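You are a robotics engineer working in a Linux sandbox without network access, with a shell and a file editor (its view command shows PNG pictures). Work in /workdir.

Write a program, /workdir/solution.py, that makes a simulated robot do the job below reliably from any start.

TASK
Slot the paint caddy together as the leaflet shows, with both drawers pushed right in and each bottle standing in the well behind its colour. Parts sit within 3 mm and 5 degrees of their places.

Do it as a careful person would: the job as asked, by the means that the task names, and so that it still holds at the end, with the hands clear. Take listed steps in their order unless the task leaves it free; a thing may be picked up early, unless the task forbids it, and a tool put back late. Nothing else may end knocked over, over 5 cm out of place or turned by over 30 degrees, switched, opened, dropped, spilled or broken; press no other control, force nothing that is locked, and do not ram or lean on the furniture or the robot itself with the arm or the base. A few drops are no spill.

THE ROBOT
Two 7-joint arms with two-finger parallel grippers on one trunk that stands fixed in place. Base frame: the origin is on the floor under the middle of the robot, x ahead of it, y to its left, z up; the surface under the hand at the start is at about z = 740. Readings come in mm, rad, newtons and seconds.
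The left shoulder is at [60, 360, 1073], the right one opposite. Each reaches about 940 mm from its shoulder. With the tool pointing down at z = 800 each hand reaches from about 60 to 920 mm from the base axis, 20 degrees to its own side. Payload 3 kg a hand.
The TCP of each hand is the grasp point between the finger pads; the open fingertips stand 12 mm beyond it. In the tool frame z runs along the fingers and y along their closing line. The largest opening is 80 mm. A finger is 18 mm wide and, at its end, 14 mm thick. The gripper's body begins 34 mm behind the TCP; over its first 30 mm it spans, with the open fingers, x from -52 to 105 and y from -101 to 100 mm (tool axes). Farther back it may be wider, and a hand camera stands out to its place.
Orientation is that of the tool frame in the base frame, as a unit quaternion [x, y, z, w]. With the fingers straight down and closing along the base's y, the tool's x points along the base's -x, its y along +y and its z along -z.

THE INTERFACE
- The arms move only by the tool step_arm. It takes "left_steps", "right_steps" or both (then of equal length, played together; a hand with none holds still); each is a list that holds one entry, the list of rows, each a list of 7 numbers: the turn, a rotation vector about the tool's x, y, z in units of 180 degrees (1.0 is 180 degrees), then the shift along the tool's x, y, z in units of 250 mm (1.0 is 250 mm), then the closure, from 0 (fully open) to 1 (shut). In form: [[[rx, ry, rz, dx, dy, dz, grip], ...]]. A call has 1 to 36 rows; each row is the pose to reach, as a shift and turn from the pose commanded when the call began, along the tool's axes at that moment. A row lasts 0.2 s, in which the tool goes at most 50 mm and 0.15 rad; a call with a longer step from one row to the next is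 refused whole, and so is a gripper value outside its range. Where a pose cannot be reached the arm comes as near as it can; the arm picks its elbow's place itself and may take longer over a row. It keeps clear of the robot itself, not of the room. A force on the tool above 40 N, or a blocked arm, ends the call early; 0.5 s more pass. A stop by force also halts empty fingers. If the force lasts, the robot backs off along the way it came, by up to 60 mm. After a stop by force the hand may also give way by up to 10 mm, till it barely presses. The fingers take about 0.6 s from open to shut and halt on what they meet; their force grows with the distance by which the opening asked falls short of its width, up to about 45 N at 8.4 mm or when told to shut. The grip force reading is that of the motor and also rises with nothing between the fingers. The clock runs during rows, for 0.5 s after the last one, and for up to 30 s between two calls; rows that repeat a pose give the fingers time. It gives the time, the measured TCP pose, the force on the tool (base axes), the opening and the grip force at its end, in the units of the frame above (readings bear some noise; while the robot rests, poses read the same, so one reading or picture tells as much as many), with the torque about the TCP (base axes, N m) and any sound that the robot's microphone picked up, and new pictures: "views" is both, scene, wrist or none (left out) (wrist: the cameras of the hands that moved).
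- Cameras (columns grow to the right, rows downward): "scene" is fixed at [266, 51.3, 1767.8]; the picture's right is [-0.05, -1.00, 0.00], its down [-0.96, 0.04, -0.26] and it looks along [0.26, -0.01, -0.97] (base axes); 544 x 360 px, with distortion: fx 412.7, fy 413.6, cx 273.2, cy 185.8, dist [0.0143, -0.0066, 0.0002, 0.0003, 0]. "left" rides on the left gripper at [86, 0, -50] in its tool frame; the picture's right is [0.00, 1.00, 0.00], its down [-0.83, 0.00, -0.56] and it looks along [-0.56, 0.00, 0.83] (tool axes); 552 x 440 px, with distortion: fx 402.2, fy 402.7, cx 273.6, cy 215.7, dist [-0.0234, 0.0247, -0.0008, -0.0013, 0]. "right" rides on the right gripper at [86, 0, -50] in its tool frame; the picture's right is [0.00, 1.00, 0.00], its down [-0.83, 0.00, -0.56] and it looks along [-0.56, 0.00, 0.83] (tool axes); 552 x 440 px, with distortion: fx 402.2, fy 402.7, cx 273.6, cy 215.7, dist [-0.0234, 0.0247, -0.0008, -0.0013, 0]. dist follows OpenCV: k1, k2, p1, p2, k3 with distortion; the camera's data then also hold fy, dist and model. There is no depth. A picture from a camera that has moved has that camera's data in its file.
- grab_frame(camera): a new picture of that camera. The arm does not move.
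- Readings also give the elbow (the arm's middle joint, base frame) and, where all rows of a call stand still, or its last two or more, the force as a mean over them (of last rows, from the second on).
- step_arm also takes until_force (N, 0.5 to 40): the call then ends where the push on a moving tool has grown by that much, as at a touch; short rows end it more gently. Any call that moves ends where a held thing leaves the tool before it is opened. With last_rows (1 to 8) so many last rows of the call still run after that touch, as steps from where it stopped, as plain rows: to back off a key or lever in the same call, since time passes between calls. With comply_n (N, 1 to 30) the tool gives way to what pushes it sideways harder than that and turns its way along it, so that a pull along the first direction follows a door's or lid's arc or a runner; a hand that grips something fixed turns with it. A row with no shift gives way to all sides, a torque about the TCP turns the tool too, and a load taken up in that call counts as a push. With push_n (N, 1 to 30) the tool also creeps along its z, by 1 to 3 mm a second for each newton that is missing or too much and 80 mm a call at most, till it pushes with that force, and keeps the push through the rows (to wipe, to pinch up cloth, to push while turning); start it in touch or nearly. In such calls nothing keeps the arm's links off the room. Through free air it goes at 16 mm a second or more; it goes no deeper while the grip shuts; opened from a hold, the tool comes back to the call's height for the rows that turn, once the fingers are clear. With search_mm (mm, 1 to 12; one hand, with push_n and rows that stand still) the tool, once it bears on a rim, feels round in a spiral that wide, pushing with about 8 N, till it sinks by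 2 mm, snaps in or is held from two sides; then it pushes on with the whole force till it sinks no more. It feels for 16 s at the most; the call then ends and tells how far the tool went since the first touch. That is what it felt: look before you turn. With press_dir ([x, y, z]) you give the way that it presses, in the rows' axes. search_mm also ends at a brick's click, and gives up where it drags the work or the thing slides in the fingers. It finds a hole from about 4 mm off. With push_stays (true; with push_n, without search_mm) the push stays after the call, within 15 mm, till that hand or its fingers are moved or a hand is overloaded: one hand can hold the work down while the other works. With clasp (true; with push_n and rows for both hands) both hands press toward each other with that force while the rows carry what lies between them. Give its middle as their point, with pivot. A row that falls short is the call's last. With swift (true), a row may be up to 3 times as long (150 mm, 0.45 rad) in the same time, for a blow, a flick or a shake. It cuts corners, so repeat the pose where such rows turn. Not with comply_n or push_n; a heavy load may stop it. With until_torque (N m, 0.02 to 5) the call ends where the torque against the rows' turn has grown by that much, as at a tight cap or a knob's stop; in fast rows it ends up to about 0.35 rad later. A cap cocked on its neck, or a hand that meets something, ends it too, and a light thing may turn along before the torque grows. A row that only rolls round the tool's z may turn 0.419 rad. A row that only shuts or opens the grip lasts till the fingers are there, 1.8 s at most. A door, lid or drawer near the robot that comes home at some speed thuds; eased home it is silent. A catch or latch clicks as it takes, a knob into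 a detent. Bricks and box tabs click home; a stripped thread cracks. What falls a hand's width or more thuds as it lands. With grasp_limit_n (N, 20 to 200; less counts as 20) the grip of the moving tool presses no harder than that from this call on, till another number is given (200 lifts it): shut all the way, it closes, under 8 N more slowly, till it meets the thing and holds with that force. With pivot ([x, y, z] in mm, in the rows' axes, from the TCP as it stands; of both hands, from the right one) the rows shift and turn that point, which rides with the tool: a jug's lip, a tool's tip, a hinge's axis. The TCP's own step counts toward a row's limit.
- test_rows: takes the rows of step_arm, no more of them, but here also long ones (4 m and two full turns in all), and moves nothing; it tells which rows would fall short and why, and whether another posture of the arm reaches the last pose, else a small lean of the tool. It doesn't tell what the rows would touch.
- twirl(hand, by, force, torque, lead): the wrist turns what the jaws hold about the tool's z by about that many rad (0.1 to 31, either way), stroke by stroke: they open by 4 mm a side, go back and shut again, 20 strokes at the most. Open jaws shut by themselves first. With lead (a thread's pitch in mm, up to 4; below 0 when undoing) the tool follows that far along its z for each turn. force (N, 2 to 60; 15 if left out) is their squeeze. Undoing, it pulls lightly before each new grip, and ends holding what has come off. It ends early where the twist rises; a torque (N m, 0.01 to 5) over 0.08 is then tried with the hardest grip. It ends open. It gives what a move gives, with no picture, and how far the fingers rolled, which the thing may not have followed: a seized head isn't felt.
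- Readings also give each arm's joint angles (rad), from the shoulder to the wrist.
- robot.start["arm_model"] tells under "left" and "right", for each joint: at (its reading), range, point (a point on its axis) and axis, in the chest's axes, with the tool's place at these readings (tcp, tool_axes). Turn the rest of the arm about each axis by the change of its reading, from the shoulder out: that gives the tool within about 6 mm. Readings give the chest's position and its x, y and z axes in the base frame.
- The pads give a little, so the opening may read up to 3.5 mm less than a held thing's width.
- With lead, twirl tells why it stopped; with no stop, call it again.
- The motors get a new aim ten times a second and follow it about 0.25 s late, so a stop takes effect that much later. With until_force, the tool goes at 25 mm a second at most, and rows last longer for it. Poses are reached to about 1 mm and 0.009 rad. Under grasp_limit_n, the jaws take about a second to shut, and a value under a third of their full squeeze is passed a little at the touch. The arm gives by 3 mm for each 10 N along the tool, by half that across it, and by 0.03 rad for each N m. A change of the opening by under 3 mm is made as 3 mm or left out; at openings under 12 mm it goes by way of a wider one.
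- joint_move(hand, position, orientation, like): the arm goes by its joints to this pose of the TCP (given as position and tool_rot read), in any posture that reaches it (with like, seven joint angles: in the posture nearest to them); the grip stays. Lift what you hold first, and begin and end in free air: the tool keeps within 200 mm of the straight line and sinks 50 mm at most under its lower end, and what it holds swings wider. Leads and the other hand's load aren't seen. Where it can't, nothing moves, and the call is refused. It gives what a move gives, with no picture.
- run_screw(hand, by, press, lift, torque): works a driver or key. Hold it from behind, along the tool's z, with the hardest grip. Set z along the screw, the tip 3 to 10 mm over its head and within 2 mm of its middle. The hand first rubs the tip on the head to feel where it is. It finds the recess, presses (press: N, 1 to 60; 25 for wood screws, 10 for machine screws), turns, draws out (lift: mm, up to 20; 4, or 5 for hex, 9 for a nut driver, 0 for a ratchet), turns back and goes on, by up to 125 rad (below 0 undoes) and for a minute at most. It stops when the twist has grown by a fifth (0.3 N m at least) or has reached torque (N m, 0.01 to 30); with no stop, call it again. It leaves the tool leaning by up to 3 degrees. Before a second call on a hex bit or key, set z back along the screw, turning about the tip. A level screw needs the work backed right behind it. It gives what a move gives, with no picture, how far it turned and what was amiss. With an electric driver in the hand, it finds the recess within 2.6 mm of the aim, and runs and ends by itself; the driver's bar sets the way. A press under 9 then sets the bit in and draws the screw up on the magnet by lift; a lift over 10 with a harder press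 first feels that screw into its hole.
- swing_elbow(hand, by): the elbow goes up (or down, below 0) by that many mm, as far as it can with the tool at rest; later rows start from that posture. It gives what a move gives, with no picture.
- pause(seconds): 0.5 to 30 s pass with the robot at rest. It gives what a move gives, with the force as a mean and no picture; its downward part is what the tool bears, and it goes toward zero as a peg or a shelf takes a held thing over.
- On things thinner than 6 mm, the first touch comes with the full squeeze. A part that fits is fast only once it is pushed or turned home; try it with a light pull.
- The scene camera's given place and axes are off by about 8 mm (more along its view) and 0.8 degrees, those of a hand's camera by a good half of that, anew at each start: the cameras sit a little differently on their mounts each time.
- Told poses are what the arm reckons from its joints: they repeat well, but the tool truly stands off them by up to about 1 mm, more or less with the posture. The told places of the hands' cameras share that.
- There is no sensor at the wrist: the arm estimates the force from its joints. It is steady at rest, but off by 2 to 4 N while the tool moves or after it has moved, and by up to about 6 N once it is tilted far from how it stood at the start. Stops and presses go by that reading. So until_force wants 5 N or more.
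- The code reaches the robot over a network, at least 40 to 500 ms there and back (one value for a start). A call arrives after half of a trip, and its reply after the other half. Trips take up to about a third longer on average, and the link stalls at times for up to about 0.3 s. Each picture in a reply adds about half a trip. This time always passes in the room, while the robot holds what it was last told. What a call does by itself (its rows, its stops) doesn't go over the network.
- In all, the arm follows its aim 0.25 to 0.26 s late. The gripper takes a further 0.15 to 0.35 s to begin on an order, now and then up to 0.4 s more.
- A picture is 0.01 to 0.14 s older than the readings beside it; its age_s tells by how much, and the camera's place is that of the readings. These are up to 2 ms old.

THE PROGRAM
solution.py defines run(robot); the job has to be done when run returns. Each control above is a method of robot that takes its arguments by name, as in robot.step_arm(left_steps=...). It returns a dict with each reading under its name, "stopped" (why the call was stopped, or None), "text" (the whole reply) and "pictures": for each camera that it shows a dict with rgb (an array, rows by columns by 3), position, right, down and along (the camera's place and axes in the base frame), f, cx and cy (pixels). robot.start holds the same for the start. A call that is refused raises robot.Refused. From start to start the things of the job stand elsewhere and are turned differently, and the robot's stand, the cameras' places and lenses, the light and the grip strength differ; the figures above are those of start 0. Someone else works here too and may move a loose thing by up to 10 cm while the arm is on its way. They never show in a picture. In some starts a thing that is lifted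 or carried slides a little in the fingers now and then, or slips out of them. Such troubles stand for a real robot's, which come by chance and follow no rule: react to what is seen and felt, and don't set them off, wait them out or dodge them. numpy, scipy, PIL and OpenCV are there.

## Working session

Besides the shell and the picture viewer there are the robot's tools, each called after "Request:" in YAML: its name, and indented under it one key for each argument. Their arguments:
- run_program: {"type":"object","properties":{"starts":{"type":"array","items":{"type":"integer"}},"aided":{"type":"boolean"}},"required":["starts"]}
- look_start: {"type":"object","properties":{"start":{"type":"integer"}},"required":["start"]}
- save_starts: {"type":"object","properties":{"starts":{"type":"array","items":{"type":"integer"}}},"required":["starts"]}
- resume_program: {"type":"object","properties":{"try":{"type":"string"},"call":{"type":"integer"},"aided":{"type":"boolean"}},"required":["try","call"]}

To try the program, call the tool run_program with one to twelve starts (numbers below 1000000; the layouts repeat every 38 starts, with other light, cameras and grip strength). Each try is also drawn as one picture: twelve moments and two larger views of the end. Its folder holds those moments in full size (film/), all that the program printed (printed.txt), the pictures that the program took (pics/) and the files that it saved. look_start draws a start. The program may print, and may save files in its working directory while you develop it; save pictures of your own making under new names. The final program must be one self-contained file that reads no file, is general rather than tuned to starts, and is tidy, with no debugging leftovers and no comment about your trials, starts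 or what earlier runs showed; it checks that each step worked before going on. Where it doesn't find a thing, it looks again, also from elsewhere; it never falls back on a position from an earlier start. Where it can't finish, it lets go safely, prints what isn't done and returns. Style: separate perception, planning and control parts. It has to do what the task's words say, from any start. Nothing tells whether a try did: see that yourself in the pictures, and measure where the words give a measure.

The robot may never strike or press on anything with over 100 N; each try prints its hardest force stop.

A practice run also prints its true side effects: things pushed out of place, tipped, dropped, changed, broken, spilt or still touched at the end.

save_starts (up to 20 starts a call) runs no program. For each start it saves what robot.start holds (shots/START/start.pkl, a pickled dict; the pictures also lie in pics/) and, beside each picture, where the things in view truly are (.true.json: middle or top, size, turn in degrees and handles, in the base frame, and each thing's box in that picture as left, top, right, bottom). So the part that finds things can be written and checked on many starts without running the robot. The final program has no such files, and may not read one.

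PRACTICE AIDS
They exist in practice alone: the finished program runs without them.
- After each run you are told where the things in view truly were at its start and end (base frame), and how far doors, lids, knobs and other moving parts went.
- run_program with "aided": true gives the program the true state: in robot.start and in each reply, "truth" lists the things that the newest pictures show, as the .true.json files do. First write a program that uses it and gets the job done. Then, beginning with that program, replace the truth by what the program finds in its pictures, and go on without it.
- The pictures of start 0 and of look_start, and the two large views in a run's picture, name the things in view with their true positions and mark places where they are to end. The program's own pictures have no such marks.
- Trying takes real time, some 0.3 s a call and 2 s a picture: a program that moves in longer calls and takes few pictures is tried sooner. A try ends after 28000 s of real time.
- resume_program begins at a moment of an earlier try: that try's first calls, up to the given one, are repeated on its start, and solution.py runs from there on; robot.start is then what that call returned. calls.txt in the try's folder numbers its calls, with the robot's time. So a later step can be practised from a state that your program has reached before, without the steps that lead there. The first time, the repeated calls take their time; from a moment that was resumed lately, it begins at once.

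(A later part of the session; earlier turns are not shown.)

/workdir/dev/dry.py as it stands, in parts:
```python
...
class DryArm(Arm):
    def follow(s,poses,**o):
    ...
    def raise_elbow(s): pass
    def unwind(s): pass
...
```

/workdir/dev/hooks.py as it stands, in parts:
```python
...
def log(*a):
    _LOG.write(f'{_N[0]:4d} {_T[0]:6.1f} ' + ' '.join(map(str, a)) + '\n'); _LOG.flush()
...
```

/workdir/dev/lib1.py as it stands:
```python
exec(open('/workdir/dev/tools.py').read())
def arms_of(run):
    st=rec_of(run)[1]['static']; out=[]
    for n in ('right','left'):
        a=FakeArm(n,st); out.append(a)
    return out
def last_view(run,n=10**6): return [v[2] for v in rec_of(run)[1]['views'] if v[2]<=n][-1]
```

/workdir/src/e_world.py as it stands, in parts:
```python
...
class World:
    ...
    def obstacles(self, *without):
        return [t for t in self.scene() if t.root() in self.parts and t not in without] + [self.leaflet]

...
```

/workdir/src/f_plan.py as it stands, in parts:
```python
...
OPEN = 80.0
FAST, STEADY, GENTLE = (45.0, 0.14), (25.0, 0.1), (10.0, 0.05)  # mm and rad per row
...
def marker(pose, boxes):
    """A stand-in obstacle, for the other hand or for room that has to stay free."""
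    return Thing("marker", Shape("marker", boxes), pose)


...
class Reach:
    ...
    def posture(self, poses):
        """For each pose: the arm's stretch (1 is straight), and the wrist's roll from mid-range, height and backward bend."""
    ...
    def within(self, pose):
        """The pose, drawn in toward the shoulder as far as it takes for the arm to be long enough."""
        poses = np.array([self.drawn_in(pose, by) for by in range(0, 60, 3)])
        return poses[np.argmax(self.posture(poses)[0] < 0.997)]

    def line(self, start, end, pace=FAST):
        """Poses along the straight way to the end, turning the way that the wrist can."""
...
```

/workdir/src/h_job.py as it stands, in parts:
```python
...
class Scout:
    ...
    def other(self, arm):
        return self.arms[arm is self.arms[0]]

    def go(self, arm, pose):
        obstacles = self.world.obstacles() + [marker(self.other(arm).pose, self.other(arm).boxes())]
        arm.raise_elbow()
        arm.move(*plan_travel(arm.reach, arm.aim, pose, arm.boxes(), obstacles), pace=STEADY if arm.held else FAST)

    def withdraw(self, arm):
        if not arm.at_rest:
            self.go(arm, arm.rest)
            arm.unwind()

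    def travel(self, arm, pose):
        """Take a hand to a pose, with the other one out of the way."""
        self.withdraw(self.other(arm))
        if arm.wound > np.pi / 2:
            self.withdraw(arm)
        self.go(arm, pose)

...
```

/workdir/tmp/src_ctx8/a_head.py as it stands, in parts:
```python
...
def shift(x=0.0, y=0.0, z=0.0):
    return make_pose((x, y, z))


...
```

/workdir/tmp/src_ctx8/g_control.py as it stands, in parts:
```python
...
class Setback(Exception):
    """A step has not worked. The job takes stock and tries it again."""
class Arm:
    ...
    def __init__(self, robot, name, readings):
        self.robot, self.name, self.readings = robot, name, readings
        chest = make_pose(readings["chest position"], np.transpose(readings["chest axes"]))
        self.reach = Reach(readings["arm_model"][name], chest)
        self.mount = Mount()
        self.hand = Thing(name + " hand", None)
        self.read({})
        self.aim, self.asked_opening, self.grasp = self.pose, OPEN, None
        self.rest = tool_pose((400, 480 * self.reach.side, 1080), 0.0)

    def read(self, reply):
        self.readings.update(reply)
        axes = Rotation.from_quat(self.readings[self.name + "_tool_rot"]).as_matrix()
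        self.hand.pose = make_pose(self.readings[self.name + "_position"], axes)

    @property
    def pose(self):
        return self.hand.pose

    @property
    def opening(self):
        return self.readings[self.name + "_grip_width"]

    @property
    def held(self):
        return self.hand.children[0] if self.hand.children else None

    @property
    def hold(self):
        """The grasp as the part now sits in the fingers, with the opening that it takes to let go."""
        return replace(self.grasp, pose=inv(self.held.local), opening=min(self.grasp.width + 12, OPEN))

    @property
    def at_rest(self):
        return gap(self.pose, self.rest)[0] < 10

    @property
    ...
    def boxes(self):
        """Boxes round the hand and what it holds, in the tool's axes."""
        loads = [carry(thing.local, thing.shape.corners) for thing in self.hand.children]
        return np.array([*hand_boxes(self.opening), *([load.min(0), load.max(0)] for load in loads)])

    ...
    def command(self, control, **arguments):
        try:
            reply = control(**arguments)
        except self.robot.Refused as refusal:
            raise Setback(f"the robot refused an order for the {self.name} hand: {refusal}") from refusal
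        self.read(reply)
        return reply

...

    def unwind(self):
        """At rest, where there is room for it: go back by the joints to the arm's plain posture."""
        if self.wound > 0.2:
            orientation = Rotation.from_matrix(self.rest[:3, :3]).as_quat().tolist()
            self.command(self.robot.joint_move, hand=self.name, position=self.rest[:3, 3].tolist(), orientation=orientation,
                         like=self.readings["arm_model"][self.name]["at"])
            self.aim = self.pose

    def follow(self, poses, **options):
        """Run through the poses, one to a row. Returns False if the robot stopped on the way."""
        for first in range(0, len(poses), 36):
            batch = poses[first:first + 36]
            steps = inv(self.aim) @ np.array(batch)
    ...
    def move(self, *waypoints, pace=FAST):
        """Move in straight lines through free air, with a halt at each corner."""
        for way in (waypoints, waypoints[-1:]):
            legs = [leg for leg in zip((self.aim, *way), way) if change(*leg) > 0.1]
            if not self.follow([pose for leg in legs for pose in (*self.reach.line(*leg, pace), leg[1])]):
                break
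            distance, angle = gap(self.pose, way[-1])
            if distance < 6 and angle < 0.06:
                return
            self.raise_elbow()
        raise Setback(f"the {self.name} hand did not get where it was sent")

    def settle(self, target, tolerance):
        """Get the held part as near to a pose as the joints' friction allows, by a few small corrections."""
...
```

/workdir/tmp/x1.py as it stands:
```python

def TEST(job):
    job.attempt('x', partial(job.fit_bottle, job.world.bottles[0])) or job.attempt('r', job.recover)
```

```bash
cd /workdir && cp -r src tmp/src_ctx9 && python - <<'E'
import re
p='src/g_control.py'; s=open(p).read()
s=s.replace('''        self.aim, self.asked_opening, self.grasp = self.pose, OPEN, None
''','''        self.aim, self.asked_opening, self.grasp = self.pose, OPEN, None
        self.fell_short = False
''')
s=s.replace('''    @property
    def wound(self):
        """How far the upper arm is turned about itself; with the elbow up this is small."""
        return abs(self.readings[self.name + "_joint angles"][2])
''','''    @property
    def joints(self):
        return self.readings[self.name + "_joint angles"]

    @property
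    def wound(self):
        """How far the upper arm is turned about itself; with the elbow up this is small."""
        return abs(self.joints[2])

    @property
    def tangled(self):
        """Whether straight moves have run a joint to its end or soon will, as with a wrist that has flipped over."""
        return self.fell_short or self.wound > np.pi / 2 or abs(self.joints[4]) > np.pi / 2 and self.joints[5] < -0.15
''')
s=s.replace('''    def unwind(self):
        """At rest, where there is room for it: go back by the joints to the arm's plain posture."""
        if self.wound > 0.2:
            orientation = Rotation.from_matrix(self.rest[:3, :3]).as_quat().tolist()
            self.command(self.robot.joint_move, hand=self.name, position=self.rest[:3, 3].tolist(), orientation=orientation,
                         like=self.readings["arm_model"][self.name]["at"])
            self.aim = self.pose
''','''    def unwind(self):
        """Rise as well as the joints allow, and high above the table go back by the joints to the posture of rest."""
        for _ in range(8):
            if (rise := self.rest[2, 3] - self.pose[2, 3]) > 25:
                self.follow(self.reach.line(self.aim, self.reach.within(shift(z=rise) @ self.aim), STEADY))
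        if self.pose[2, 3] < self.rest[2, 3] - 80:
            raise Setback(f"the {self.name} hand does not get up")
        self.command(self.robot.joint_move, hand=self.name, position=self.rest[:3, 3].tolist(),
                     orientation=Rotation.from_matrix(self.rest[:3, :3]).as_quat().tolist(),
                     like=self.readings["arm_model"][self.name]["at"])
        self.aim, self.fell_short = self.pose, False
''')
s=s.replace('''            self.raise_elbow()
        raise Setback(f"the {self.name} hand did not get where it was sent")''','''            self.raise_elbow()
        else:
            self.fell_short = True
        raise Setback(f"the {self.name} hand did not get where it was sent")''')
open(p,'w').write(s)
p='src/h_job.py'; s=open(p).read()
s=s.replace('''        obstacles = self.world.obstacles() + [marker(self.other(arm).pose, self.other(arm).boxes())]
        arm.raise_elbow()
''','''        obstacles = self.world.obstacles() + [marker(self.other(arm).pose, self.other(arm).boxes())]
        if arm.tangled:
            arm.unwind()
        arm.raise_elbow()
''')
s=s.replace('''            self.go(arm, arm.rest)
            arm.unwind()
''','''            self.go(arm, arm.rest)
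            if arm.wound > 0.2:
                arm.unwind()
''')
s=s.replace('''        self.withdraw(self.other(arm))
        if arm.wound > np.pi / 2:
            self.withdraw(arm)
        self.go(arm, pose)''','''        self.withdraw(self.other(arm))
        self.go(arm, pose)''')
open(p,'w').write(s)
E
cat dev/build.py; grep -n "=====" runs/037_start37/log.txt | sed -n 10,20p; grep -n "wound\|joint\|unwind" dev/dry.py dev/hooks*.py
```

```text
# build.py [run call [extra.py]] : dev build, optionally resuming
import sys,glob,pickle,base64,zlib
src=''.join(open(f).read() for f in sorted(glob.glob('/workdir/src/*.py'))); hooks=open('/workdir/dev/hooks.py').read()
a=[x for x in sys.argv[1:] if not x.endswith('.py')]; extra=''.join(open(x).read() for x in sys.argv[1:] if x.endswith('.py'))
if a:
    rec=pickle.load(open(glob.glob(f'/workdir/runs/{a[0]}*')[0]+'/rec.pkl','rb')); n=int(a[1]); enc=lambda o:base64.b64encode(zlib.compress(pickle.dumps(o)))
    st=rec['states'].get(n) or [v[13] for v in rec['views'] if v[2]==n][0]
    hooks=hooks.replace('RESUME = None',f'RESUME = ({n},{enc(st)},{enc(rec["static"])})')
open('/workdir/solution.py','w').write(src+hooks+extra)
126:  99  165.5 ===== push
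138: 110  184.8 ===== make_room
139: 110  184.8 ===== fit_part
140: 110  184.8 ===== push
164: 130  217.1 ===== fit_part
165: 130  217.1 ===== push
186: 148  248.2 ===== fit_part
187: 148  248.2 ===== push
208: 166  277.1 ===== fit_part
209: 166  277.1 ===== push
231: 184  312.0 ===== fit_drawer
dev/dry.py:22:    def unwind(s): pass
dev/dry.py:23:    wound=0
dev/hooks.py:28:                log(h[0], chain(), rows, np.round(rep[h + '_position'], 1).tolist(), 'F', np.round(rep[h + '_contact_force']).astype(int).tolist(), 'w', rep[h + '_grip_width'], (rep['stopped'] or '')[:40], *snd, 'J', np.round(rep[h + '_joint angles'], 1).tolist())
dev/hooks.py:29:            extra = [l for l in rep['text'].splitlines() if not l.startswith(('t:', 'left_', 'right_', 'chest', 'truth', 'picture')) and 'force on the tool changed' not in l and 'joints allow' not in l]
dev/hooks.py:30:            if name != 'grab_frame' and extra: log('TEXT', ' | '.join(extra)[:400], rep[h + '_joint angles'])
```

```bash
cd /workdir && echo "Arm.fell_short = False" > tmp/x1.py && grep "=====" runs/037_start37/log.txt | sed -n 20,26p; python - <<'E'
import re,glob,collections
for f in sorted(glob.glob('runs/03[3-7]*/log.txt')):
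    m=[abs(float(x.split(',')[2])) for x in re.findall(r' J \[(.*?)\]',open(f).read())]
    if max(m)>1.3: print(f,max(m))
E
sed -n 15,40p dev/dry.py
```

```text
 184  312.0 ===== fit_drawer
 184  312.0 ===== push
 205  350.3 ===== push
 217  375.0 ===== fit_drawer
 217  375.0 ===== push
 217  375.0 ===== park
 232  404.4 ===== push
            obs=job.world.obstacles(); d=separation(P,s.boxes() if s.held else hand_boxes(s.opening),obs); name=chain()
            if 'go' in name.split('>') and d.min()<-1: job.note('travel hit %.0f'%d.min(),obs[d.min(0).argmin()].name,name)
        s.hand.pose=s.aim=poses[-1]; return True
    def set_opening(s,o):
        s.asked_opening=o=float(np.clip(o,0,OPEN)); s.readings[s.name+'_grip_width']=s.grasp.width if s.held and o==0 else o
    def close_on(s,g): s.asked_opening=0; s.readings[s.name+'_grip_width']=g.width; return True
    def raise_elbow(s): pass
    def unwind(s): pass
    wound=0
    def look(s): return None
def chain():
    f=sys._getframe(2); out=[]
    while f and f.f_code.co_name!='run':
        n=f.f_code.co_name
        if not n.startswith('<') and n not in('follow','attempt'): out.append(n)
        f=f.f_back
    return '>'.join(out[::-1][-5:])
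class DryWorld(World):
    def lose(s,t):
        t.unseat()
        if not t.fallen: set_on_table(t)
    def observe(s,v): return s.standing()
    def track_held(s,*a): pass
    def is_seated(s,*a): return True
    def well_colours(s): return s.order
drawer_front=lambda *a:DRAWER_Y-33
```

```bash
cd /workdir && sed -i 's/^    wound=0$/    wound=0; tangled=False/' dev/dry.py && python dev/build.py 037_start37 217 tmp/x1.py && wc -c solution.py
```

```text
142102 solution.py
```

Request:
resume_program:
  try: "037_start37"
  call: 217
  aided: true

```text
start 37: the program ran to its end; ended at 808 s after 241 calls; force stops 0; side effects: none; picture: runs/038_start37/film.png
truly, at the start (base frame, mm): slotted caddy base middle [741.0, -104.0, 748.0], turned -79.0 degrees; short upright panel middle [496.0, 96.0, 778.0], turned -79.0 degrees; short upright panel middle [538.0, 103.0, 778.0], turned -79.0 degrees; short upright panel middle [579.0, 111.0, 778.0], turned -79.0 degrees; long back panel middle [620.0, 119.0, 778.0], turned -79.0 degrees; caddy top middle [725.0, -293.0, 751.0], turned 92.0 degrees; small caddy drawer middle [479.0, -255.0, 761.0], turned -72.0 degrees; small caddy drawer middle [588.0, -321.0, 761.0], turned 90.0 degrees; sealed red wash middle [464.0, -161.0, 779.0], turned 142.0 degrees; sealed green wash middle [537.0, -79.0, 779.0], turned -20.0 degrees; sealed blue wash middle [553.0, -209.0, 779.0], turned 148.0 degrees; panel holder middle [558.0, 107.0, 748.0], turned -79.0 degrees; clamp bar middle [680.0, 325.0, 745.0], turned -87.0 degrees; pink mould half middle [580.0, 360.0, 749.0], turned -97.0 degrees; sealed casting stone tub middle [950.0, 205.0, 813.0], turned -98.0 degrees; mould clamp base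 middle [625.0, 540.0, 774.0], turned -90.0 degrees
truly, at the end (base frame, mm): slotted caddy base middle [666.0, -99.0, 748.0], turned -88.0 degrees; short upright panel middle [662.0, -98.0, 778.0], turned -178.0 degrees; short upright panel middle [660.0, -33.0, 778.0], turned 2.0 degrees; short upright panel middle [664.0, -165.0, 778.0], turned -178.0 degrees; long back panel middle [699.0, -97.0, 778.0], turned -88.0 degrees; caddy top middle [667.0, -99.0, 812.0], turned -88.0 degrees; small caddy drawer middle [664.0, -131.0, 777.0], turned -88.0 degrees; small caddy drawer middle [662.0, -66.0, 777.0], turned -88.0 degrees; sealed red wash middle [662.0, -62.0, 849.0], turned 90.0 degrees; sealed green wash middle [662.0, -99.0, 848.0], turned 71.0 degrees; sealed blue wash middle [664.0, -137.0, 849.0], turned -106.0 degrees; pink mould half middle [580.0, 360.0, 749.0], turned -97.0 degrees; model barrel middle [475.0, -765.0, 752.0], turned -90.0 degrees
blue bottle: the blue bottle has slipped out of the fingers
red bottle: the red bottle has slipped out of the fingers
The caddy is put together.
```

```bash
cd /workdir && python dev/st.py 038; grep -B4 -A3 "unwind" runs/038_start37/log.txt | grep -v "= push" | sed -E 's/fit_short_panel>|fit_part>|fetch>|fit_drawer>|fit_bottle>|attempt>| cpu0\.[0-9]|panel //g; s/  +/ /g' | cut -c1-170 | head -40
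```

```text
038_start37 J1 1.2 J3 0.9 swing 8 jm 3 picks 9 hover 4 lineup 7 feel 3 dr 2 conf F/N 0 0 reach 0 front [-37.2, -37.2]
     293 496.7 SETBACK hover>travel>go>move the blue bottle has slipped out of the fingers
     304 513.5 SPACE blue bottle fallen [ 500.32 -351.01 752.81] tilt 91.0
     390 673.2 SETBACK fetch>pick>lift>move the red bottle has slipped out of the fingers
     398 686.8 SPACE red bottle fallen [ 461.07 -161.14 752.74] tilt 91.0
 343 596.7 PICK blue bottle 0.9 r w24 lean 15>15 tcp [ 0. 0. 51.]
 344 598.4 r pick>grip>set_opening 2 [401.0, -480.5, 1080.6] F [1, 1, 0] w 48.0 J [-0.2, -0.6, -0.1, 2.6, -0.1, 1.1, -0.3]
 345 603.7 l travel>withdraw>go>move 22 [397.9, 481.3, 1078.6] F [-1, 0, 1] w 79.6 J [0.1, -0.7, -0.4, 2.6, -0.3, 1.1, -0.1]
 346 605.3 l grip>travel>withdraw>unwind joint_move [399.6, 479.7, 1080.2] F [-1, 0, 2] w 79.6 J [-0.3, -0.6, -0.0, 2.6, -0.0, 1.1, -0.3]
 347 608.0 r grip>travel>go>move 10 [374.6, -148.4, 860.3] F [1, 1, 1] w 48.0 J [0.2, 0.0, 0.4, 2.6, -0.0, 0.7, 0.1]
 348 608.0 r LOOK pick>grip>expect red bottle:0.8/0.0 blue bottle:0.2/0.0 
 349 609.3 r pick>grip>move 2 [374.2, -149.3, 844.9] F [2, 2, 1] w 48.0 J [0.2, 0.1, 0.4, 2.6, -0.0, 0.7, 0.1]
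--
 417 732.5 l pick>hand_over>close_on>set_opening 2 [499.8, 17.9, 1012.3] F [-1, 1, 1] w 22.8 J [0.6, 0.0, -0.0, 2.3, 1.2, 0.7, -1.9]
 418 733.9 r park>pick>hand_over>set_opening 2 [499.7, -15.0, 988.2] F [-1, 0, -2] w 42.0 J [0.1, 0.1, 0.5, 2.3, 1.2, 0.7, -2.0]
 419 736.1 r park>pick>hand_over>move 8 [498.7, -128.2, 1101.5] F [0, -1, -1] w 42.0 J [-0.0, -0.3, 0.3, 2.4, 1.0, 1.1, -1.9]
 420 740.4 r hand_over>withdraw>go>move 18 [399.4, -479.8, 1080.4] F [0, 1, -1] w 42.0 J [-0.7, -0.6, 0.3, 2.6, 0.2, 1.1, -0.5]
 421 742.1 r pick>hand_over>withdraw>unwind joint_move [399.9, -480.1, 1079.7] F [0, 1, 0] w 42.0 J [-0.1, -0.6, -0.2, 2.6, -0.1, 1.1, -0.2]
 422 742.1 l LOOK take_stock>park>pick>hand_over HELD red bottle d=[ 0.15 -0.01 -0.07] r=[-0.05 -0.32 0. ] sup=[ 0.92 65. ] 
 423 748.0 l set_down>travel>go>move 25 [400.5, -124.8, 893.0] F [-1, -1, 2] w 22.8 J [1.1, 0.4, -0.2, 2.1, 0.1, 0.7, 0.9]
 424 748.0 l LOOK take_stock>park>put_down>set_down holder:1.5/0.4 HELD red bottle d=[ 0.26 0.11 -0.1 ] r=[-0.14 -0.16 -0. ] sup=[ 0.95 65. ] 
--
 456 801.7 CONFIRM green bottle True [-0.09 0.69 0.22] [ 0.09 -0.11 -0. ] [ 0.87 87. ]
 456 801.7 CONFIRM blue bottle True [ 0.13 -0.53 0.33] [ 0.04 0.2 -0. ] [ 0.94 77. ]
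 456 801.7 ===== recover
 457 805.9 l withdraw>go>move 15 [399.8, 479.3, 1080.1] F [-1, -1, -1] w 79.6 J [0.4, -0.8, -0.7, 2.6, -0.5, 1.2, 0.1]
 458 807.9 l wind_up>withdraw>unwind joint_move [400.0, 480.1, 1079.6] F [0, 0, 3] w 79.6 J [-0.3, -0.6, -0.0, 2.6, -0.0, 1.1, -0.3]
 458 807.9 END holder None [556.96 106.8 739.95] -79.3
 458 807.9 END top base [666.05 -99.16 800.72] -88.3
 458 807.9 END base None [666.02 -99.08 740.72] -88.3
```

```bash
cd /workdir && python dev/build.py 037_start37 277 tmp/x1.py && wc -c solution.py
```

```text
141982 solution.py
```

Request:
resume_program:
  try: "037_start37"
  call: 277
  aided: true

```text
start 37: the program ran to its end; ended at 804 s after 145 calls; force stops 0; side effects: none; picture: runs/039_start37/film.png
truly, at the start (base frame, mm): slotted caddy base middle [741.0, -104.0, 748.0], turned -79.0 degrees; short upright panel middle [496.0, 96.0, 778.0], turned -79.0 degrees; short upright panel middle [538.0, 103.0, 778.0], turned -79.0 degrees; short upright panel middle [579.0, 111.0, 778.0], turned -79.0 degrees; long back panel middle [620.0, 119.0, 778.0], turned -79.0 degrees; caddy top middle [725.0, -293.0, 751.0], turned 92.0 degrees; small caddy drawer middle [479.0, -255.0, 761.0], turned -72.0 degrees; small caddy drawer middle [588.0, -321.0, 761.0], turned 90.0 degrees; sealed red wash middle [464.0, -161.0, 779.0], turned 142.0 degrees; sealed green wash middle [537.0, -79.0, 779.0], turned -20.0 degrees; sealed blue wash middle [553.0, -209.0, 779.0], turned 148.0 degrees; panel holder middle [558.0, 107.0, 748.0], turned -79.0 degrees; clamp bar middle [680.0, 325.0, 745.0], turned -87.0 degrees; pink mould half middle [580.0, 360.0, 749.0], turned -97.0 degrees; sealed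 casting stone tub middle [950.0, 205.0, 813.0], turned -98.0 degrees; mould clamp base middle [625.0, 540.0, 774.0], turned -90.0 degrees
truly, at the end (base frame, mm): slotted caddy base middle [664.0, -98.0, 748.0], turned -90.0 degrees; short upright panel middle [661.0, -164.0, 778.0], turned -180.0 degrees; long back panel middle [698.0, -98.0, 778.0], turned -90.0 degrees; caddy top middle [665.0, -98.0, 811.0], turned -90.0 degrees; small caddy drawer middle [581.0, -347.0, 769.0], turned 135.0 degrees; pink mould half middle [580.0, 360.0, 749.0], turned -97.0 degrees; mould clamp base middle [625.0, 540.0, 774.0], turned -90.0 degrees; model barrel middle [475.0, -765.0, 752.0], turned -90.0 degrees; blue mould half middle [580.0, 710.0, 749.0], turned -85.0 degrees
last check: the drawer is not right in
second drawer: the drawer is not right in
second drawer: the drawer is not right in
second drawer: the drawer is not right in
second drawer: the drawer is not right in
second drawer: the drawer is not right in
second drawer: the drawer is not right in
second drawer: the drawer is not right in
second drawer: the drawer is not right in
Not done: second drawer, last check
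```

```bash
cd /workdir && python dev/st.py 039; grep -v "= push" runs/039_start37/log.txt | sed -E 's/fit_short_panel>|fit_part>|fetch>|fit_drawer>|fit_bottle>|attempt>| cpu0\.[0-9]|panel //g; s/  +/ /g' | cut -c1-170 | head -30
```

```text
039_start37 J1 1.3 J3 2.0 swing 0 jm 2 picks 3 hover 3 lineup 3 feel 3 dr 0 conf F/N 0 0 reach 0 front [None, None]
     332 566.2 SETBACK attempt>inspect>check_drawer the drawer is not right in
     343 595.4 SETBACK attempt>fit_drawer>check_drawer the drawer is not right in
     354 624.5 SETBACK attempt>fit_drawer>check_drawer the drawer is not right in
     365 653.2 SETBACK attempt>fit_drawer>check_drawer the drawer is not right in
     376 682.4 SETBACK attempt>fit_drawer>check_drawer the drawer is not right in
     387 711.6 SETBACK attempt>fit_drawer>check_drawer the drawer is not right in
     398 740.5 SETBACK attempt>fit_drawer>check_drawer the drawer is not right in
     409 769.8 SETBACK attempt>fit_drawer>check_drawer the drawer is not right in
     420 798.8 SETBACK attempt>fit_drawer>check_drawer the drawer is not right in
 277 0.0 ===== fit_part
 277 0.0 PICK blue bottle 0.5 r w24 lean 0>0 tcp [ 0. 0. 49.]
 278 478.3 r grip>travel>go>unwind 7 [603.4, -309.8, 1076.8] F [1, 1, 0] w 48.0 J [1.3, 1.5, -2.0, 2.0, 1.3, 1.9, 2.1]
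 279 483.7 r grip>travel>go>unwind joint_move [400.1, -480.0, 1080.6] F [1, 1, 0] w 48.0 J [-0.1, -0.6, -0.2, 2.6, -0.1, 1.1, -0.2]
 280 485.7 r grip>travel>go>move 7 [474.7, -375.1, 856.4] F [2, 0, 0] w 48.0 J [0.0, 0.1, -0.0, 2.7, -0.0, 0.4, -0.0]
 281 485.7 r LOOK pick>grip>expect blue bottle:0.2/0.0 
 282 487.0 r pick>grip>move 2 [475.8, -375.1, 841.6] F [2, 1, 0] w 48.0 J [0.0, 0.1, -0.0, 2.7, 0.0, 0.4, -0.0]
 283 490.4 r pick>grip>feel 14 [475.6, -375.5, 788.9] F [2, 1, 0] w 48.0 J [-0.0, 0.3, -0.0, 2.7, 0.0, 0.2, -0.0]
 284 490.4 r LOOK pick>grip blue bottle:0.3/0.0 
 285 492.7 r pick>grip>close_on>set_opening 2 [475.6, -375.5, 788.7] F [2, 0, -1] w 23.2 J [-0.0, 0.3, -0.0, 2.7, 0.0, 0.2, -0.0]
 286 494.0 r pick>move 3 [475.5, -375.5, 800.3] F [1, 0, -1] w 23.2 J [-0.0, 0.2, -0.0, 2.7, 0.0, 0.2, -0.0]
 287 495.6 r pick>lift>move 5 [475.3, -375.3, 893.7] F [1, 1, 0] w 23.2 J [0.0, -0.1, -0.0, 2.7, -0.0, 0.5, -0.0]
 288 499.1 r hover>travel>go>move 14 [661.0, -136.9, 894.6] F [0, 0, 0] w 23.2 J [0.3, 0.5, 0.0, 1.9, -0.0, 0.8, 1.2]
 289 499.1 r LOOK slot_in>hover base:1.1/0.2 HELD blue bottle d=[-0.24 0.42 0.23] r=[-0.27 -0.15 0. ] sup=[ 0.98 60. ] 
 290 500.6 r slot_in>line_up>move 3 [661.2, -136.6, 875.7] F [2, 0, 0] w 23.2 J [0.3, 0.5, 0.0, 1.9, -0.0, 0.8, 1.2]
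 291 500.6 r LOOK slot_in>line_up base:0.5/0.1 HELD blue bottle d=[-0.14 -0.21 -0.11] r=[-0. -0.09 0. ] sup=[ 0.9 60. ] 
 292 502.9 r slot_in>feel 5 [661.2, -136.6, 857.6] F [2, 0, 1] w 23.2 stopped in row 5 (right hand): the force J [0.3, 0.6, 0.0, 1.9, -0.0, 0.7, 1.2]
 293 504.3 r slot_in>let_go>set_opening 2 [661.2, -136.6, 857.6] F [2, 0, 1] w 36.0 J [0.3, 0.6, 0.0, 1.9, -0.0, 0.7, 1.2]
 294 505.7 r slot_in>lift>move 4 [661.4, -136.5, 913.2] F [0, 2, -1] w 36.0 J [0.3, 0.5, 0.0, 1.8, -0.0, 0.8, 1.2]
 295 505.7 r LOOK slot_in base:0.5/0.2 
 295 505.7 CONFIRM blue bottle True [-0.07 0.28 0.35] [-0.07 0.22 -0. ] [ 0.98 86. ]
 295 505.7 ===== fit_part
 295 505.7 PICK green bottle 0.1 r w24 lean 0>0 tcp [ 0. 0. 49.]
 296 507.6 r pick>grip>set_opening 2 [661.4, -136.5, 913.1] F [0, 2, -1] w 48.0 J [0.3, 0.5, 0.0, 1.8, -0.0, 0.8, 1.2]
 297 510.8 r grip>travel>go>move 13 [401.8, -50.9, 856.0] F [1, 1, -1] w 48.0 J [0.5, 0.2, 0.2, 2.5, -0.1, 0.5, 0.8]
 298 510.8 r LOOK pick>grip>expect holder:1.2/0.3 base:0.9/0.2 red bottle:1.1/0.0 green bottle:1.4/0.0 
 299 512.1 r pick>grip>move 2 [401.5, -50.0, 842.4] F [2, 1, 1] w 48.0 J [0.5, 0.2, 0.2, 2.5, -0.1, 0.4, 0.8]
 300 515.5 r pick>grip>feel 14 [401.8, -49.8, 788.8] F [1, 1, 1] w 48.0 J [0.5, 0.4, 0.2, 2.5, -0.2, 0.3, 0.9]
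 301 515.5 r LOOK pick>grip green bottle:0.5/0.0 
 302 517.2 r pick>grip>close_on>set_opening 2 [401.8, -49.9, 788.7] F [1, 0, 1] w 23.2 J [0.5, 0.4, 0.2, 2.5, -0.2, 0.3, 0.9]
```

View /workdir/runs/039_start37/film.png

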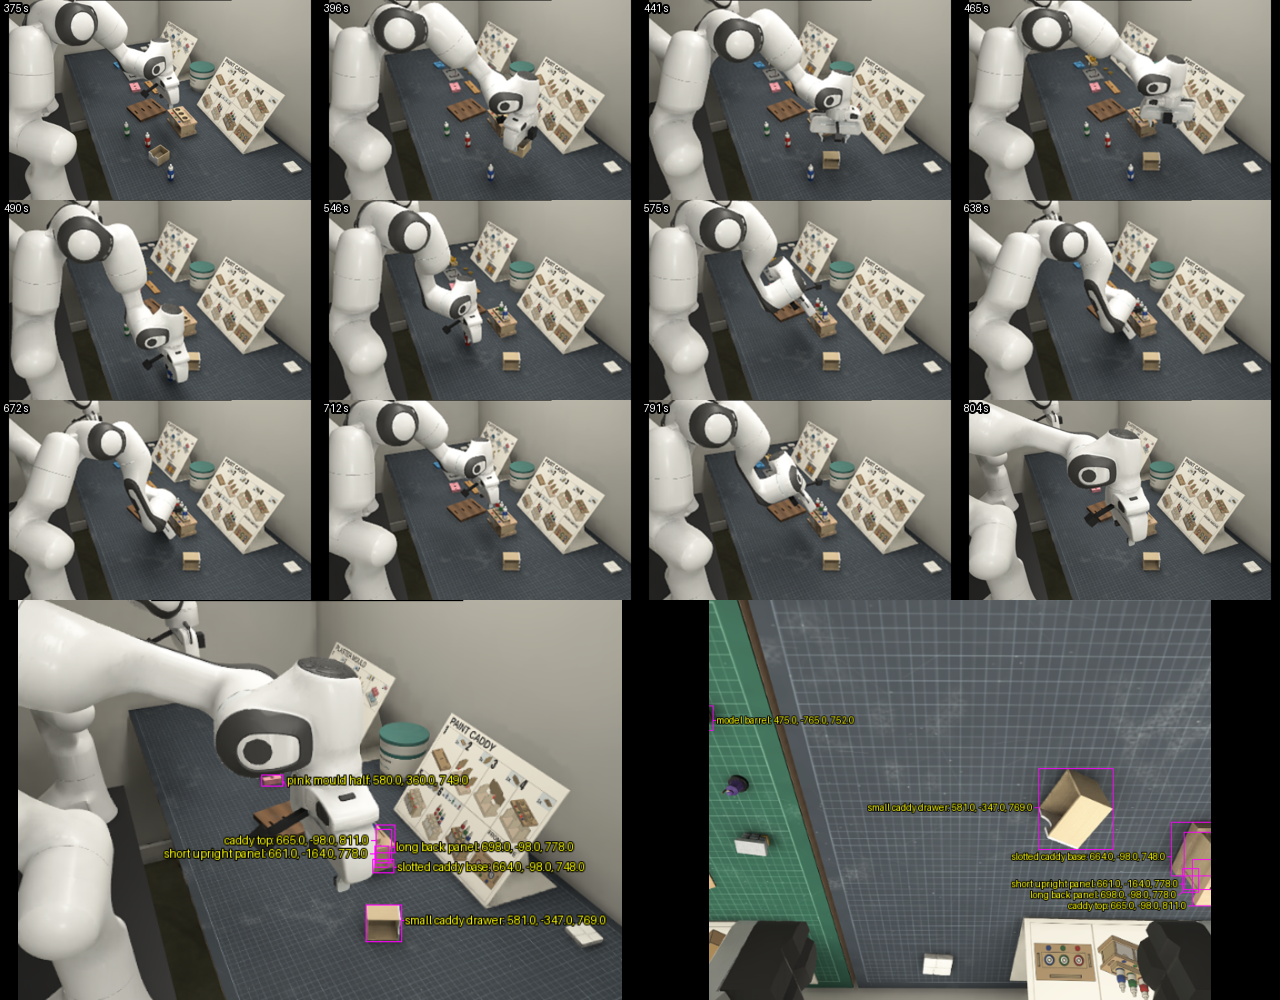

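```bash
cd /workdir && ls runs/039_start37 runs/039_start37/pics | head -30; sed -n 270,282p runs/039_start37/calls.txt; sed -n 270,282p runs/037_start37/calls.txt
```

```text
runs/039_start37:
calls.txt
film
film.png
log.txt
pics
printed.txt
rec.pkl
solution.py

runs/039_start37/pics:
326_right.json
326_right.png
330_right.json
330_right.png
335_right.json
335_right.png
337_right.json
337_right.png
341_right.json
341_right.png
344_right.json
344_right.png
347_right.json
347_right.png
353_right.json
353_right.png
355_right.json
355_right.png
359_right.json
270 469.0 s step_arm
271 470.2 s swing_elbow
272 471.8 s step_arm
273 472.7 s swing_elbow
274 473.6 s step_arm
275 474.5 s swing_elbow
276 475.3 s step_arm
277 476.2 s swing_elbow
278 478.3 s step_arm
279 483.7 s joint_move
280 485.7 s step_arm
281 485.9 s grab_frame
282 487.0 s step_arm
270 468.9 s step_arm
271 469.9 s swing_elbow
272 471.3 s step_arm
273 472.2 s swing_elbow
274 474.4 s step_arm
275 475.4 s swing_elbow
276 476.4 s step_arm
277 477.3 s swing_elbow
278 478.3 s swing_elbow
279 479.3 s step_arm
280 480.3 s swing_elbow
281 481.1 s step_arm
282 482.0 s swing_elbow
```

```bash
cd /workdir && cat src/e_world.py; grep -n "def drawer_front" -A28 src/d_detect.py
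```

```text
FLOOR_CELL = 5.0
FLOOR_PLAN = np.dstack([*np.meshgrid(np.arange(200, 1101, FLOOR_CELL), np.arange(-600, 601, FLOOR_CELL), indexing="ij"),
                        np.full((181, 241), TABLE)])
NUDGED = looseness((3, 3, 1), (0.3, 0.3, 3))
LYING_STILL = looseness((1.5, 1.5, 0.5), (0.7, 0.7, 1.5))
IN_ITS_PLACE = looseness((3, 3, 3), (2, 2, 2))


def lowest(poses, boxes):
    """The height of the lowest corner of the boxes at each pose."""
    return (poses[..., 2, :3] @ corners(boxes).T).min(-1) + poses[..., 2, 3]


def set_on_table(thing):
    """Correct a thing's pose so that it stands flat on the table."""
    thing.pose = flat_pose(*thing.pose[:2, 3], yaw_of(thing.pose))


def in_the_fingers(tool, slide, swing, drop=2.0):
    """A prior for a held part: it can slide and turn only in the plane of the pads, and slides most easily down."""
    across = tool[:3, 1]
    up = unit(Z - across[2] * across)
    return looseness((slide, 0.3, drop), (0.3, swing, 0.3), np.c_[np.cross(across, up), across, up])


def likely_slides(tool, pose, is_round):
    """How a part at a pose may have moved in the fingers: pairs of a shift and a swing about the closing line."""
    if is_round:
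        return [(-drop * pose[:3, 2], 0.0) for drop in range(-6, 22, 3)]
    across = tool[:3, 1]
    down, lever = unit(across[2] * across - Z), np.cross(Z, (pose - tool)[:3, 3]) @ across
    slides = list(itertools.product(range(-6, 22, 3), (0, -6, 6)))
    swings = itertools.product((0, 4), range(-40, 41, 4)) if abs(lever) > 8 else []
    return [(drop * down, rad(angle)) for drop, angle in (*slides, *swings)]


def drawer_front(view, caddy, x):
    """Where a drawer's white front meets the base, as a y in the caddy's frame, or None if no front shows."""
    ys = np.arange(-42, -30, 0.25)
    line = np.array([[(x + across, y, BASE_HEIGHT) for across in range(-22, 23, 4)] for y in ys])
    board, front = (view.sample(view.tint, view.project(carry(caddy.pose, line + step))) for step in (-1.2 * Y, 1.2 * Z))
    contrast = np.median((board - front) @ (1, -1, 0), axis=1)
    return ys[contrast > 0.9 * contrast.max()].mean() if contrast.max() > 0.08 else None


class World:
    """What is known of the table: where the parts are, and where the mat is bare."""

    def __init__(self):
        self.holder, self.base, self.top = Thing("panel holder", HOLDER), Thing("base", BASE), Thing("top", TOP)
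        self.short_panels = [Thing("short panel", SHORT_PANEL) for _ in SLOT_X]
        self.back_panel = Thing("back panel", BACK_PANEL)
        self.drawers = [Thing("drawer", DRAWER) for _ in DRAWER_X]
        self.bottles = [Thing(colour + " bottle", BOTTLE, colour=colour) for colour in COLOURS]
        self.leaflet = Thing("leaflet", leaflet_shape(), leaflet_pose(FLOOR_PLAN[-1, 0, 0], 0, -np.pi / 2))
        self.parts = [self.holder, self.top, self.base, *self.drawers, *self.bottles, *self.short_panels, self.back_panel]
        for panel in self.parts[-4:]:
            panel.seat(self.holder, self.empty_places(panel, self.holder)[0])
        self.missing = [thing for thing in self.parts if thing.parent is None]
        self.bare = np.zeros(FLOOR_PLAN.shape[:2], bool)
        self.dot_votes = np.zeros((len(WELL_X), len(COLOURS)))
        self.site = None  # where the caddy is to be built, once that is chosen
        self.holder_shift = np.zeros(3)  # how far the hands have slid the holder

    def scene(self):
        """All parts whose place is known."""
        return [thing for thing in self.parts if thing.root() not in self.missing]

    def standing(self):
        """The known parts that are neither held nor seated in another one."""
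        return [thing for thing in self.scene() if thing.parent is None]

    def obstacles(self, *without):
        return [t for t in self.scene() if t.root() in self.parts and t not in without] + [self.leaflet]

    def skyline(self, point):
        """The height of the tallest part near a point."""
        near = [t for t in self.obstacles()[:-1] if np.linalg.norm((t.pose[:3, 3] - point)[:2]) < 130]
        return max((carry(t.pose, t.shape.corners)[:, 2].max() for t in near), default=TABLE)

    def is_loose(self, thing):
        """Whether a part stands by itself, so that it can simply be set aside."""
        return thing in (self.top, *self.drawers, *self.bottles) and thing.parent is None and not thing.fallen

    def empty_places(self, thing, frame):
        """The places that a part may take in the base or the holder, in their frame."""
        places = PLACES[frame.shape].get(thing.shape, [])
        if thing.shape is BOTTLE:
            places = [place for place, colour in zip(places, self.well_colours() or ()) if colour == thing.colour]
        taken = [other.local for other in frame.children if other.shape is thing.shape]
        return [place for place in places if all(gap(place, pose)[0] > 35 for pose in taken)]

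    def well_colours(self):
        """The colour that belongs to each well, or None while the dots seen leave it in doubt."""
        orders = sorted(itertools.permutations(range(len(COLOURS))), key=lambda o: -self.dot_votes[range(len(o)), o].sum())
        best, second = (self.dot_votes[range(len(order)), order].sum() for order in orders[:2])
        return [COLOURS[k] for k in orders[0]] if best >= second + 2 else None

    def lose(self, thing):
        thing.unseat()
        if thing not in self.missing:
            self.missing.append(thing)

    def search(self, view, thing, centre, span):
        """Look near the centre for a missing part that stands on the table. Returns whether it was found."""
        found = thing.shape.kind != "panel" and detect(view, thing, self.scene(), centre, span)
        if found:
            self.missing.remove(thing)
            thing.fallen = False
        return found

    def search_fallen(self, views, thing, centre):
        """Look near the centre for a missing part that may lie anyhow, or may be in a place of its own after all."""
        if thing not in (self.holder, self.base) and detect_in_space(views, thing, self.scene(), centre, self.room):
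            self.missing.remove(thing)
            thing.fallen = thing.shape.kind == "panel" or not thing.upright or abs(thing.pose[2, 3] - TABLE) > 2.5 or (
                thing.shape.mismatch(thing.pose, flat_pose(*thing.pose[:2, 3], yaw_of(thing.pose))) > 4)
            for frame in (self.holder, self.base):
                for place in self.empty_places(thing, frame):
                    if thing.shape.mismatch(thing.pose, frame.pose @ place) < 3.5:
                        thing.seat(frame, place)

    def track(self, view, thing, prior):
        """Refit a thing where it is thought to be. Returns whether it is there, or None if the view cannot tell."""
        before, scene = thing.pose, self.scene()
        count = family_support(view, thing, scene)[1]
        if count < 14:
            return None
        fit([view], [thing], scene, [16 * prior], (1.5, 0.8))
        near, share = thing.pose, family_support(view, thing, scene)[0]
        if share < (0.75 if thing.shape is BOTTLE else 0.92):
            thing.pose = before
            fit([view], [thing], scene, [prior])
            wide_share = family_support(view, thing, scene)[0]
            thing.pose, share = (thing.pose, wide_share) if wide_share > share + 0.06 else (near, share)
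        if thing.shape is BOTTLE:
            share = min(share + 0.2, 1.5 * bottle_colour(view, thing, scene))
        if share > 0.6:
            return True
        thing.pose = before
        return False if count >= (30 if thing.shape is BOTTLE else 50) and share < 0.45 else None

    def track_held(self, view, thing):
        """Refit a held part. It may have slid down or swung between the pads, which shows in its crosswise edges."""
        before, tool, scene, is_round = thing.pose, thing.parent.pose, self.scene(), thing.shape is BOTTLE
        if family_support(view, thing, scene)[1] < 14:
            return
        near, wide = (in_the_fingers(tool, *spread) for spread in (((0.4, 0.4), (0.2, 0.3)) if is_round else ((0.75, 1), (1.5, 3))))

        def refit(prior, reaches):
            # A panel is seen edge on, where a slight error in its apparent thickness would pass for a shift along the view.
            # So its lengthwise edges are only let tell where it is between the pads.
            edge_on = thing.shape.kind == "panel"
            fit([view], [thing], scene, [prior], reaches, lengthwise=0.0 if edge_on else 1.0)
            if edge_on:
                fit([view], [thing], scene, [in_the_fingers(tool, 0.005, 0.005, 0.005)], (1.5, 0.8))

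        refit(near, (1.5, 0.8))
        fits = [(even_support(view, thing, scene), thing.pose)]
        for drop, angle in likely_slides(tool, before, is_round) if fits[0][0] < 0.85 else ():
            thing.pose = shift(*drop) @ tool @ turn(Y * angle) @ inv(tool) @ before
            refit(wide, (3, 1.5, 0.8))
            fits.append((even_support(view, thing, scene) - 0.1 - min(abs(angle) / 2.6, 0.06), thing.pose))
        share, pose = max(fits, key=lambda option: option[0])
        thing.pose = pose if share > 0.45 else before

    def is_seated(self, view, thing):
        """Whether a part is in the place that it is thought to be seated in, or None if the view cannot tell."""
        place = thing.local
        there = self.track(view, thing, IN_ITS_PLACE)
        distance, angle = gap(thing.local, place)
        thing.local = place
        return there and bool(distance < 2.2 and angle < rad(4))

    def observe(self, view):
        """Bring all that stands in a view up to date. Returns the things that were seen."""
        seen = []
        for thing in self.standing():
            if not thing.fallen:
                set_on_table(thing)
            there = self.track(view, thing, LYING_STILL if thing.fallen else NUDGED)
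            if there:
                seen.append(thing)
                if thing.fallen and thing.shape is DRAWER and np.linalg.norm(view.eye - thing.pose[:3, 3]) < 240:
                    thing.pose = drawer_attitude([view], thing, self.scene())
            elif there is not None:
                self.lose(thing)
        for thing in list(self.missing):
            centre = thing.pose[:3, 3]
            if view.in_frame(view.project(centre), -150) and self.search(view, thing, centre, 130):
                seen.append(thing)
        if self.top.root() in seen and self.top.upright:
            for well, colour in enumerate(dot_colours(view, self.top, self.scene())):
                self.dot_votes[well] += np.array(COLOURS) == colour
        return seen

    def discover(self, views, things):
        """Search whole views for those of the things that are missing."""
        for view, thing in itertools.product(views, things):
            if thing in self.missing:
                self.search(view, thing, view.on_level(view.centre, TABLE), 300)

    def calibrate(self, views):
        """Fit one camera's error on its mount, together with the wooden parts that its views show."""
        things, scene = [t for t in self.standing() if t.shape is not BOTTLE], self.scene()
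        priors = [ON_TABLE] * len(things)
        for thing in things:
            set_on_table(thing)
        fit(views, things, scene, priors, (10, 10, 6, 3, 1.5), calibrate=True)
        moved = [(view, thing) for view in views for thing in things if family_support(view, thing, scene)[0] < 0.5]
        fit(views, things, scene, priors, (1.5, 0.8, 0.8), calibrate=True, skip=moved)

    def map_mat(self, views):
        """Note where the mat is bare, or is covered only by parts that are kept track of."""
        for view in views:
            seen = view.sees(FLOOR_PLAN.reshape(-1, 3), []).reshape(self.bare.shape)
            self.bare |= seen & (view.sample(view.mask("mat"), view.project(FLOOR_PLAN)) > 0.5)
        along = np.arange(-450, 451, 2.0)
        behind = flat_pose(*self.leaflet.pose[:2, 3], yaw_of(self.leaflet.pose)) @ shift(y=30)
        beside = along[self.room(carry(behind, along[:, None] * X)) > 12]
        left, right = beside[beside < 0].max(initial=-450), beside[beside > 0].min(initial=450)
        spare = min((right - left - LEAFLET_WIDTH) / 2, 15)
        self.leaflet.shape = leaflet_shape((left + spare, right - spare))
        for thing in self.standing():
            extent = np.abs(thing.shape.corners).max(0) + 20
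            self.bare |= (np.abs(carry(inv(thing.pose), FLOOR_PLAN)) < extent)[..., :2].all(2)

    def room(self, points):
        """How far each point is from the table's edge and from all that is no part of the job."""
        distance = ndimage.distance_transform_edt(np.pad(self.bare, 1)) * FLOOR_CELL
        cells = (points - FLOOR_PLAN[0, 0]).reshape(-1, 3)[:, :2] / FLOOR_CELL + 1
        return ndimage.map_coordinates(distance, cells.T, order=1).reshape(points.shape[:-1])
```

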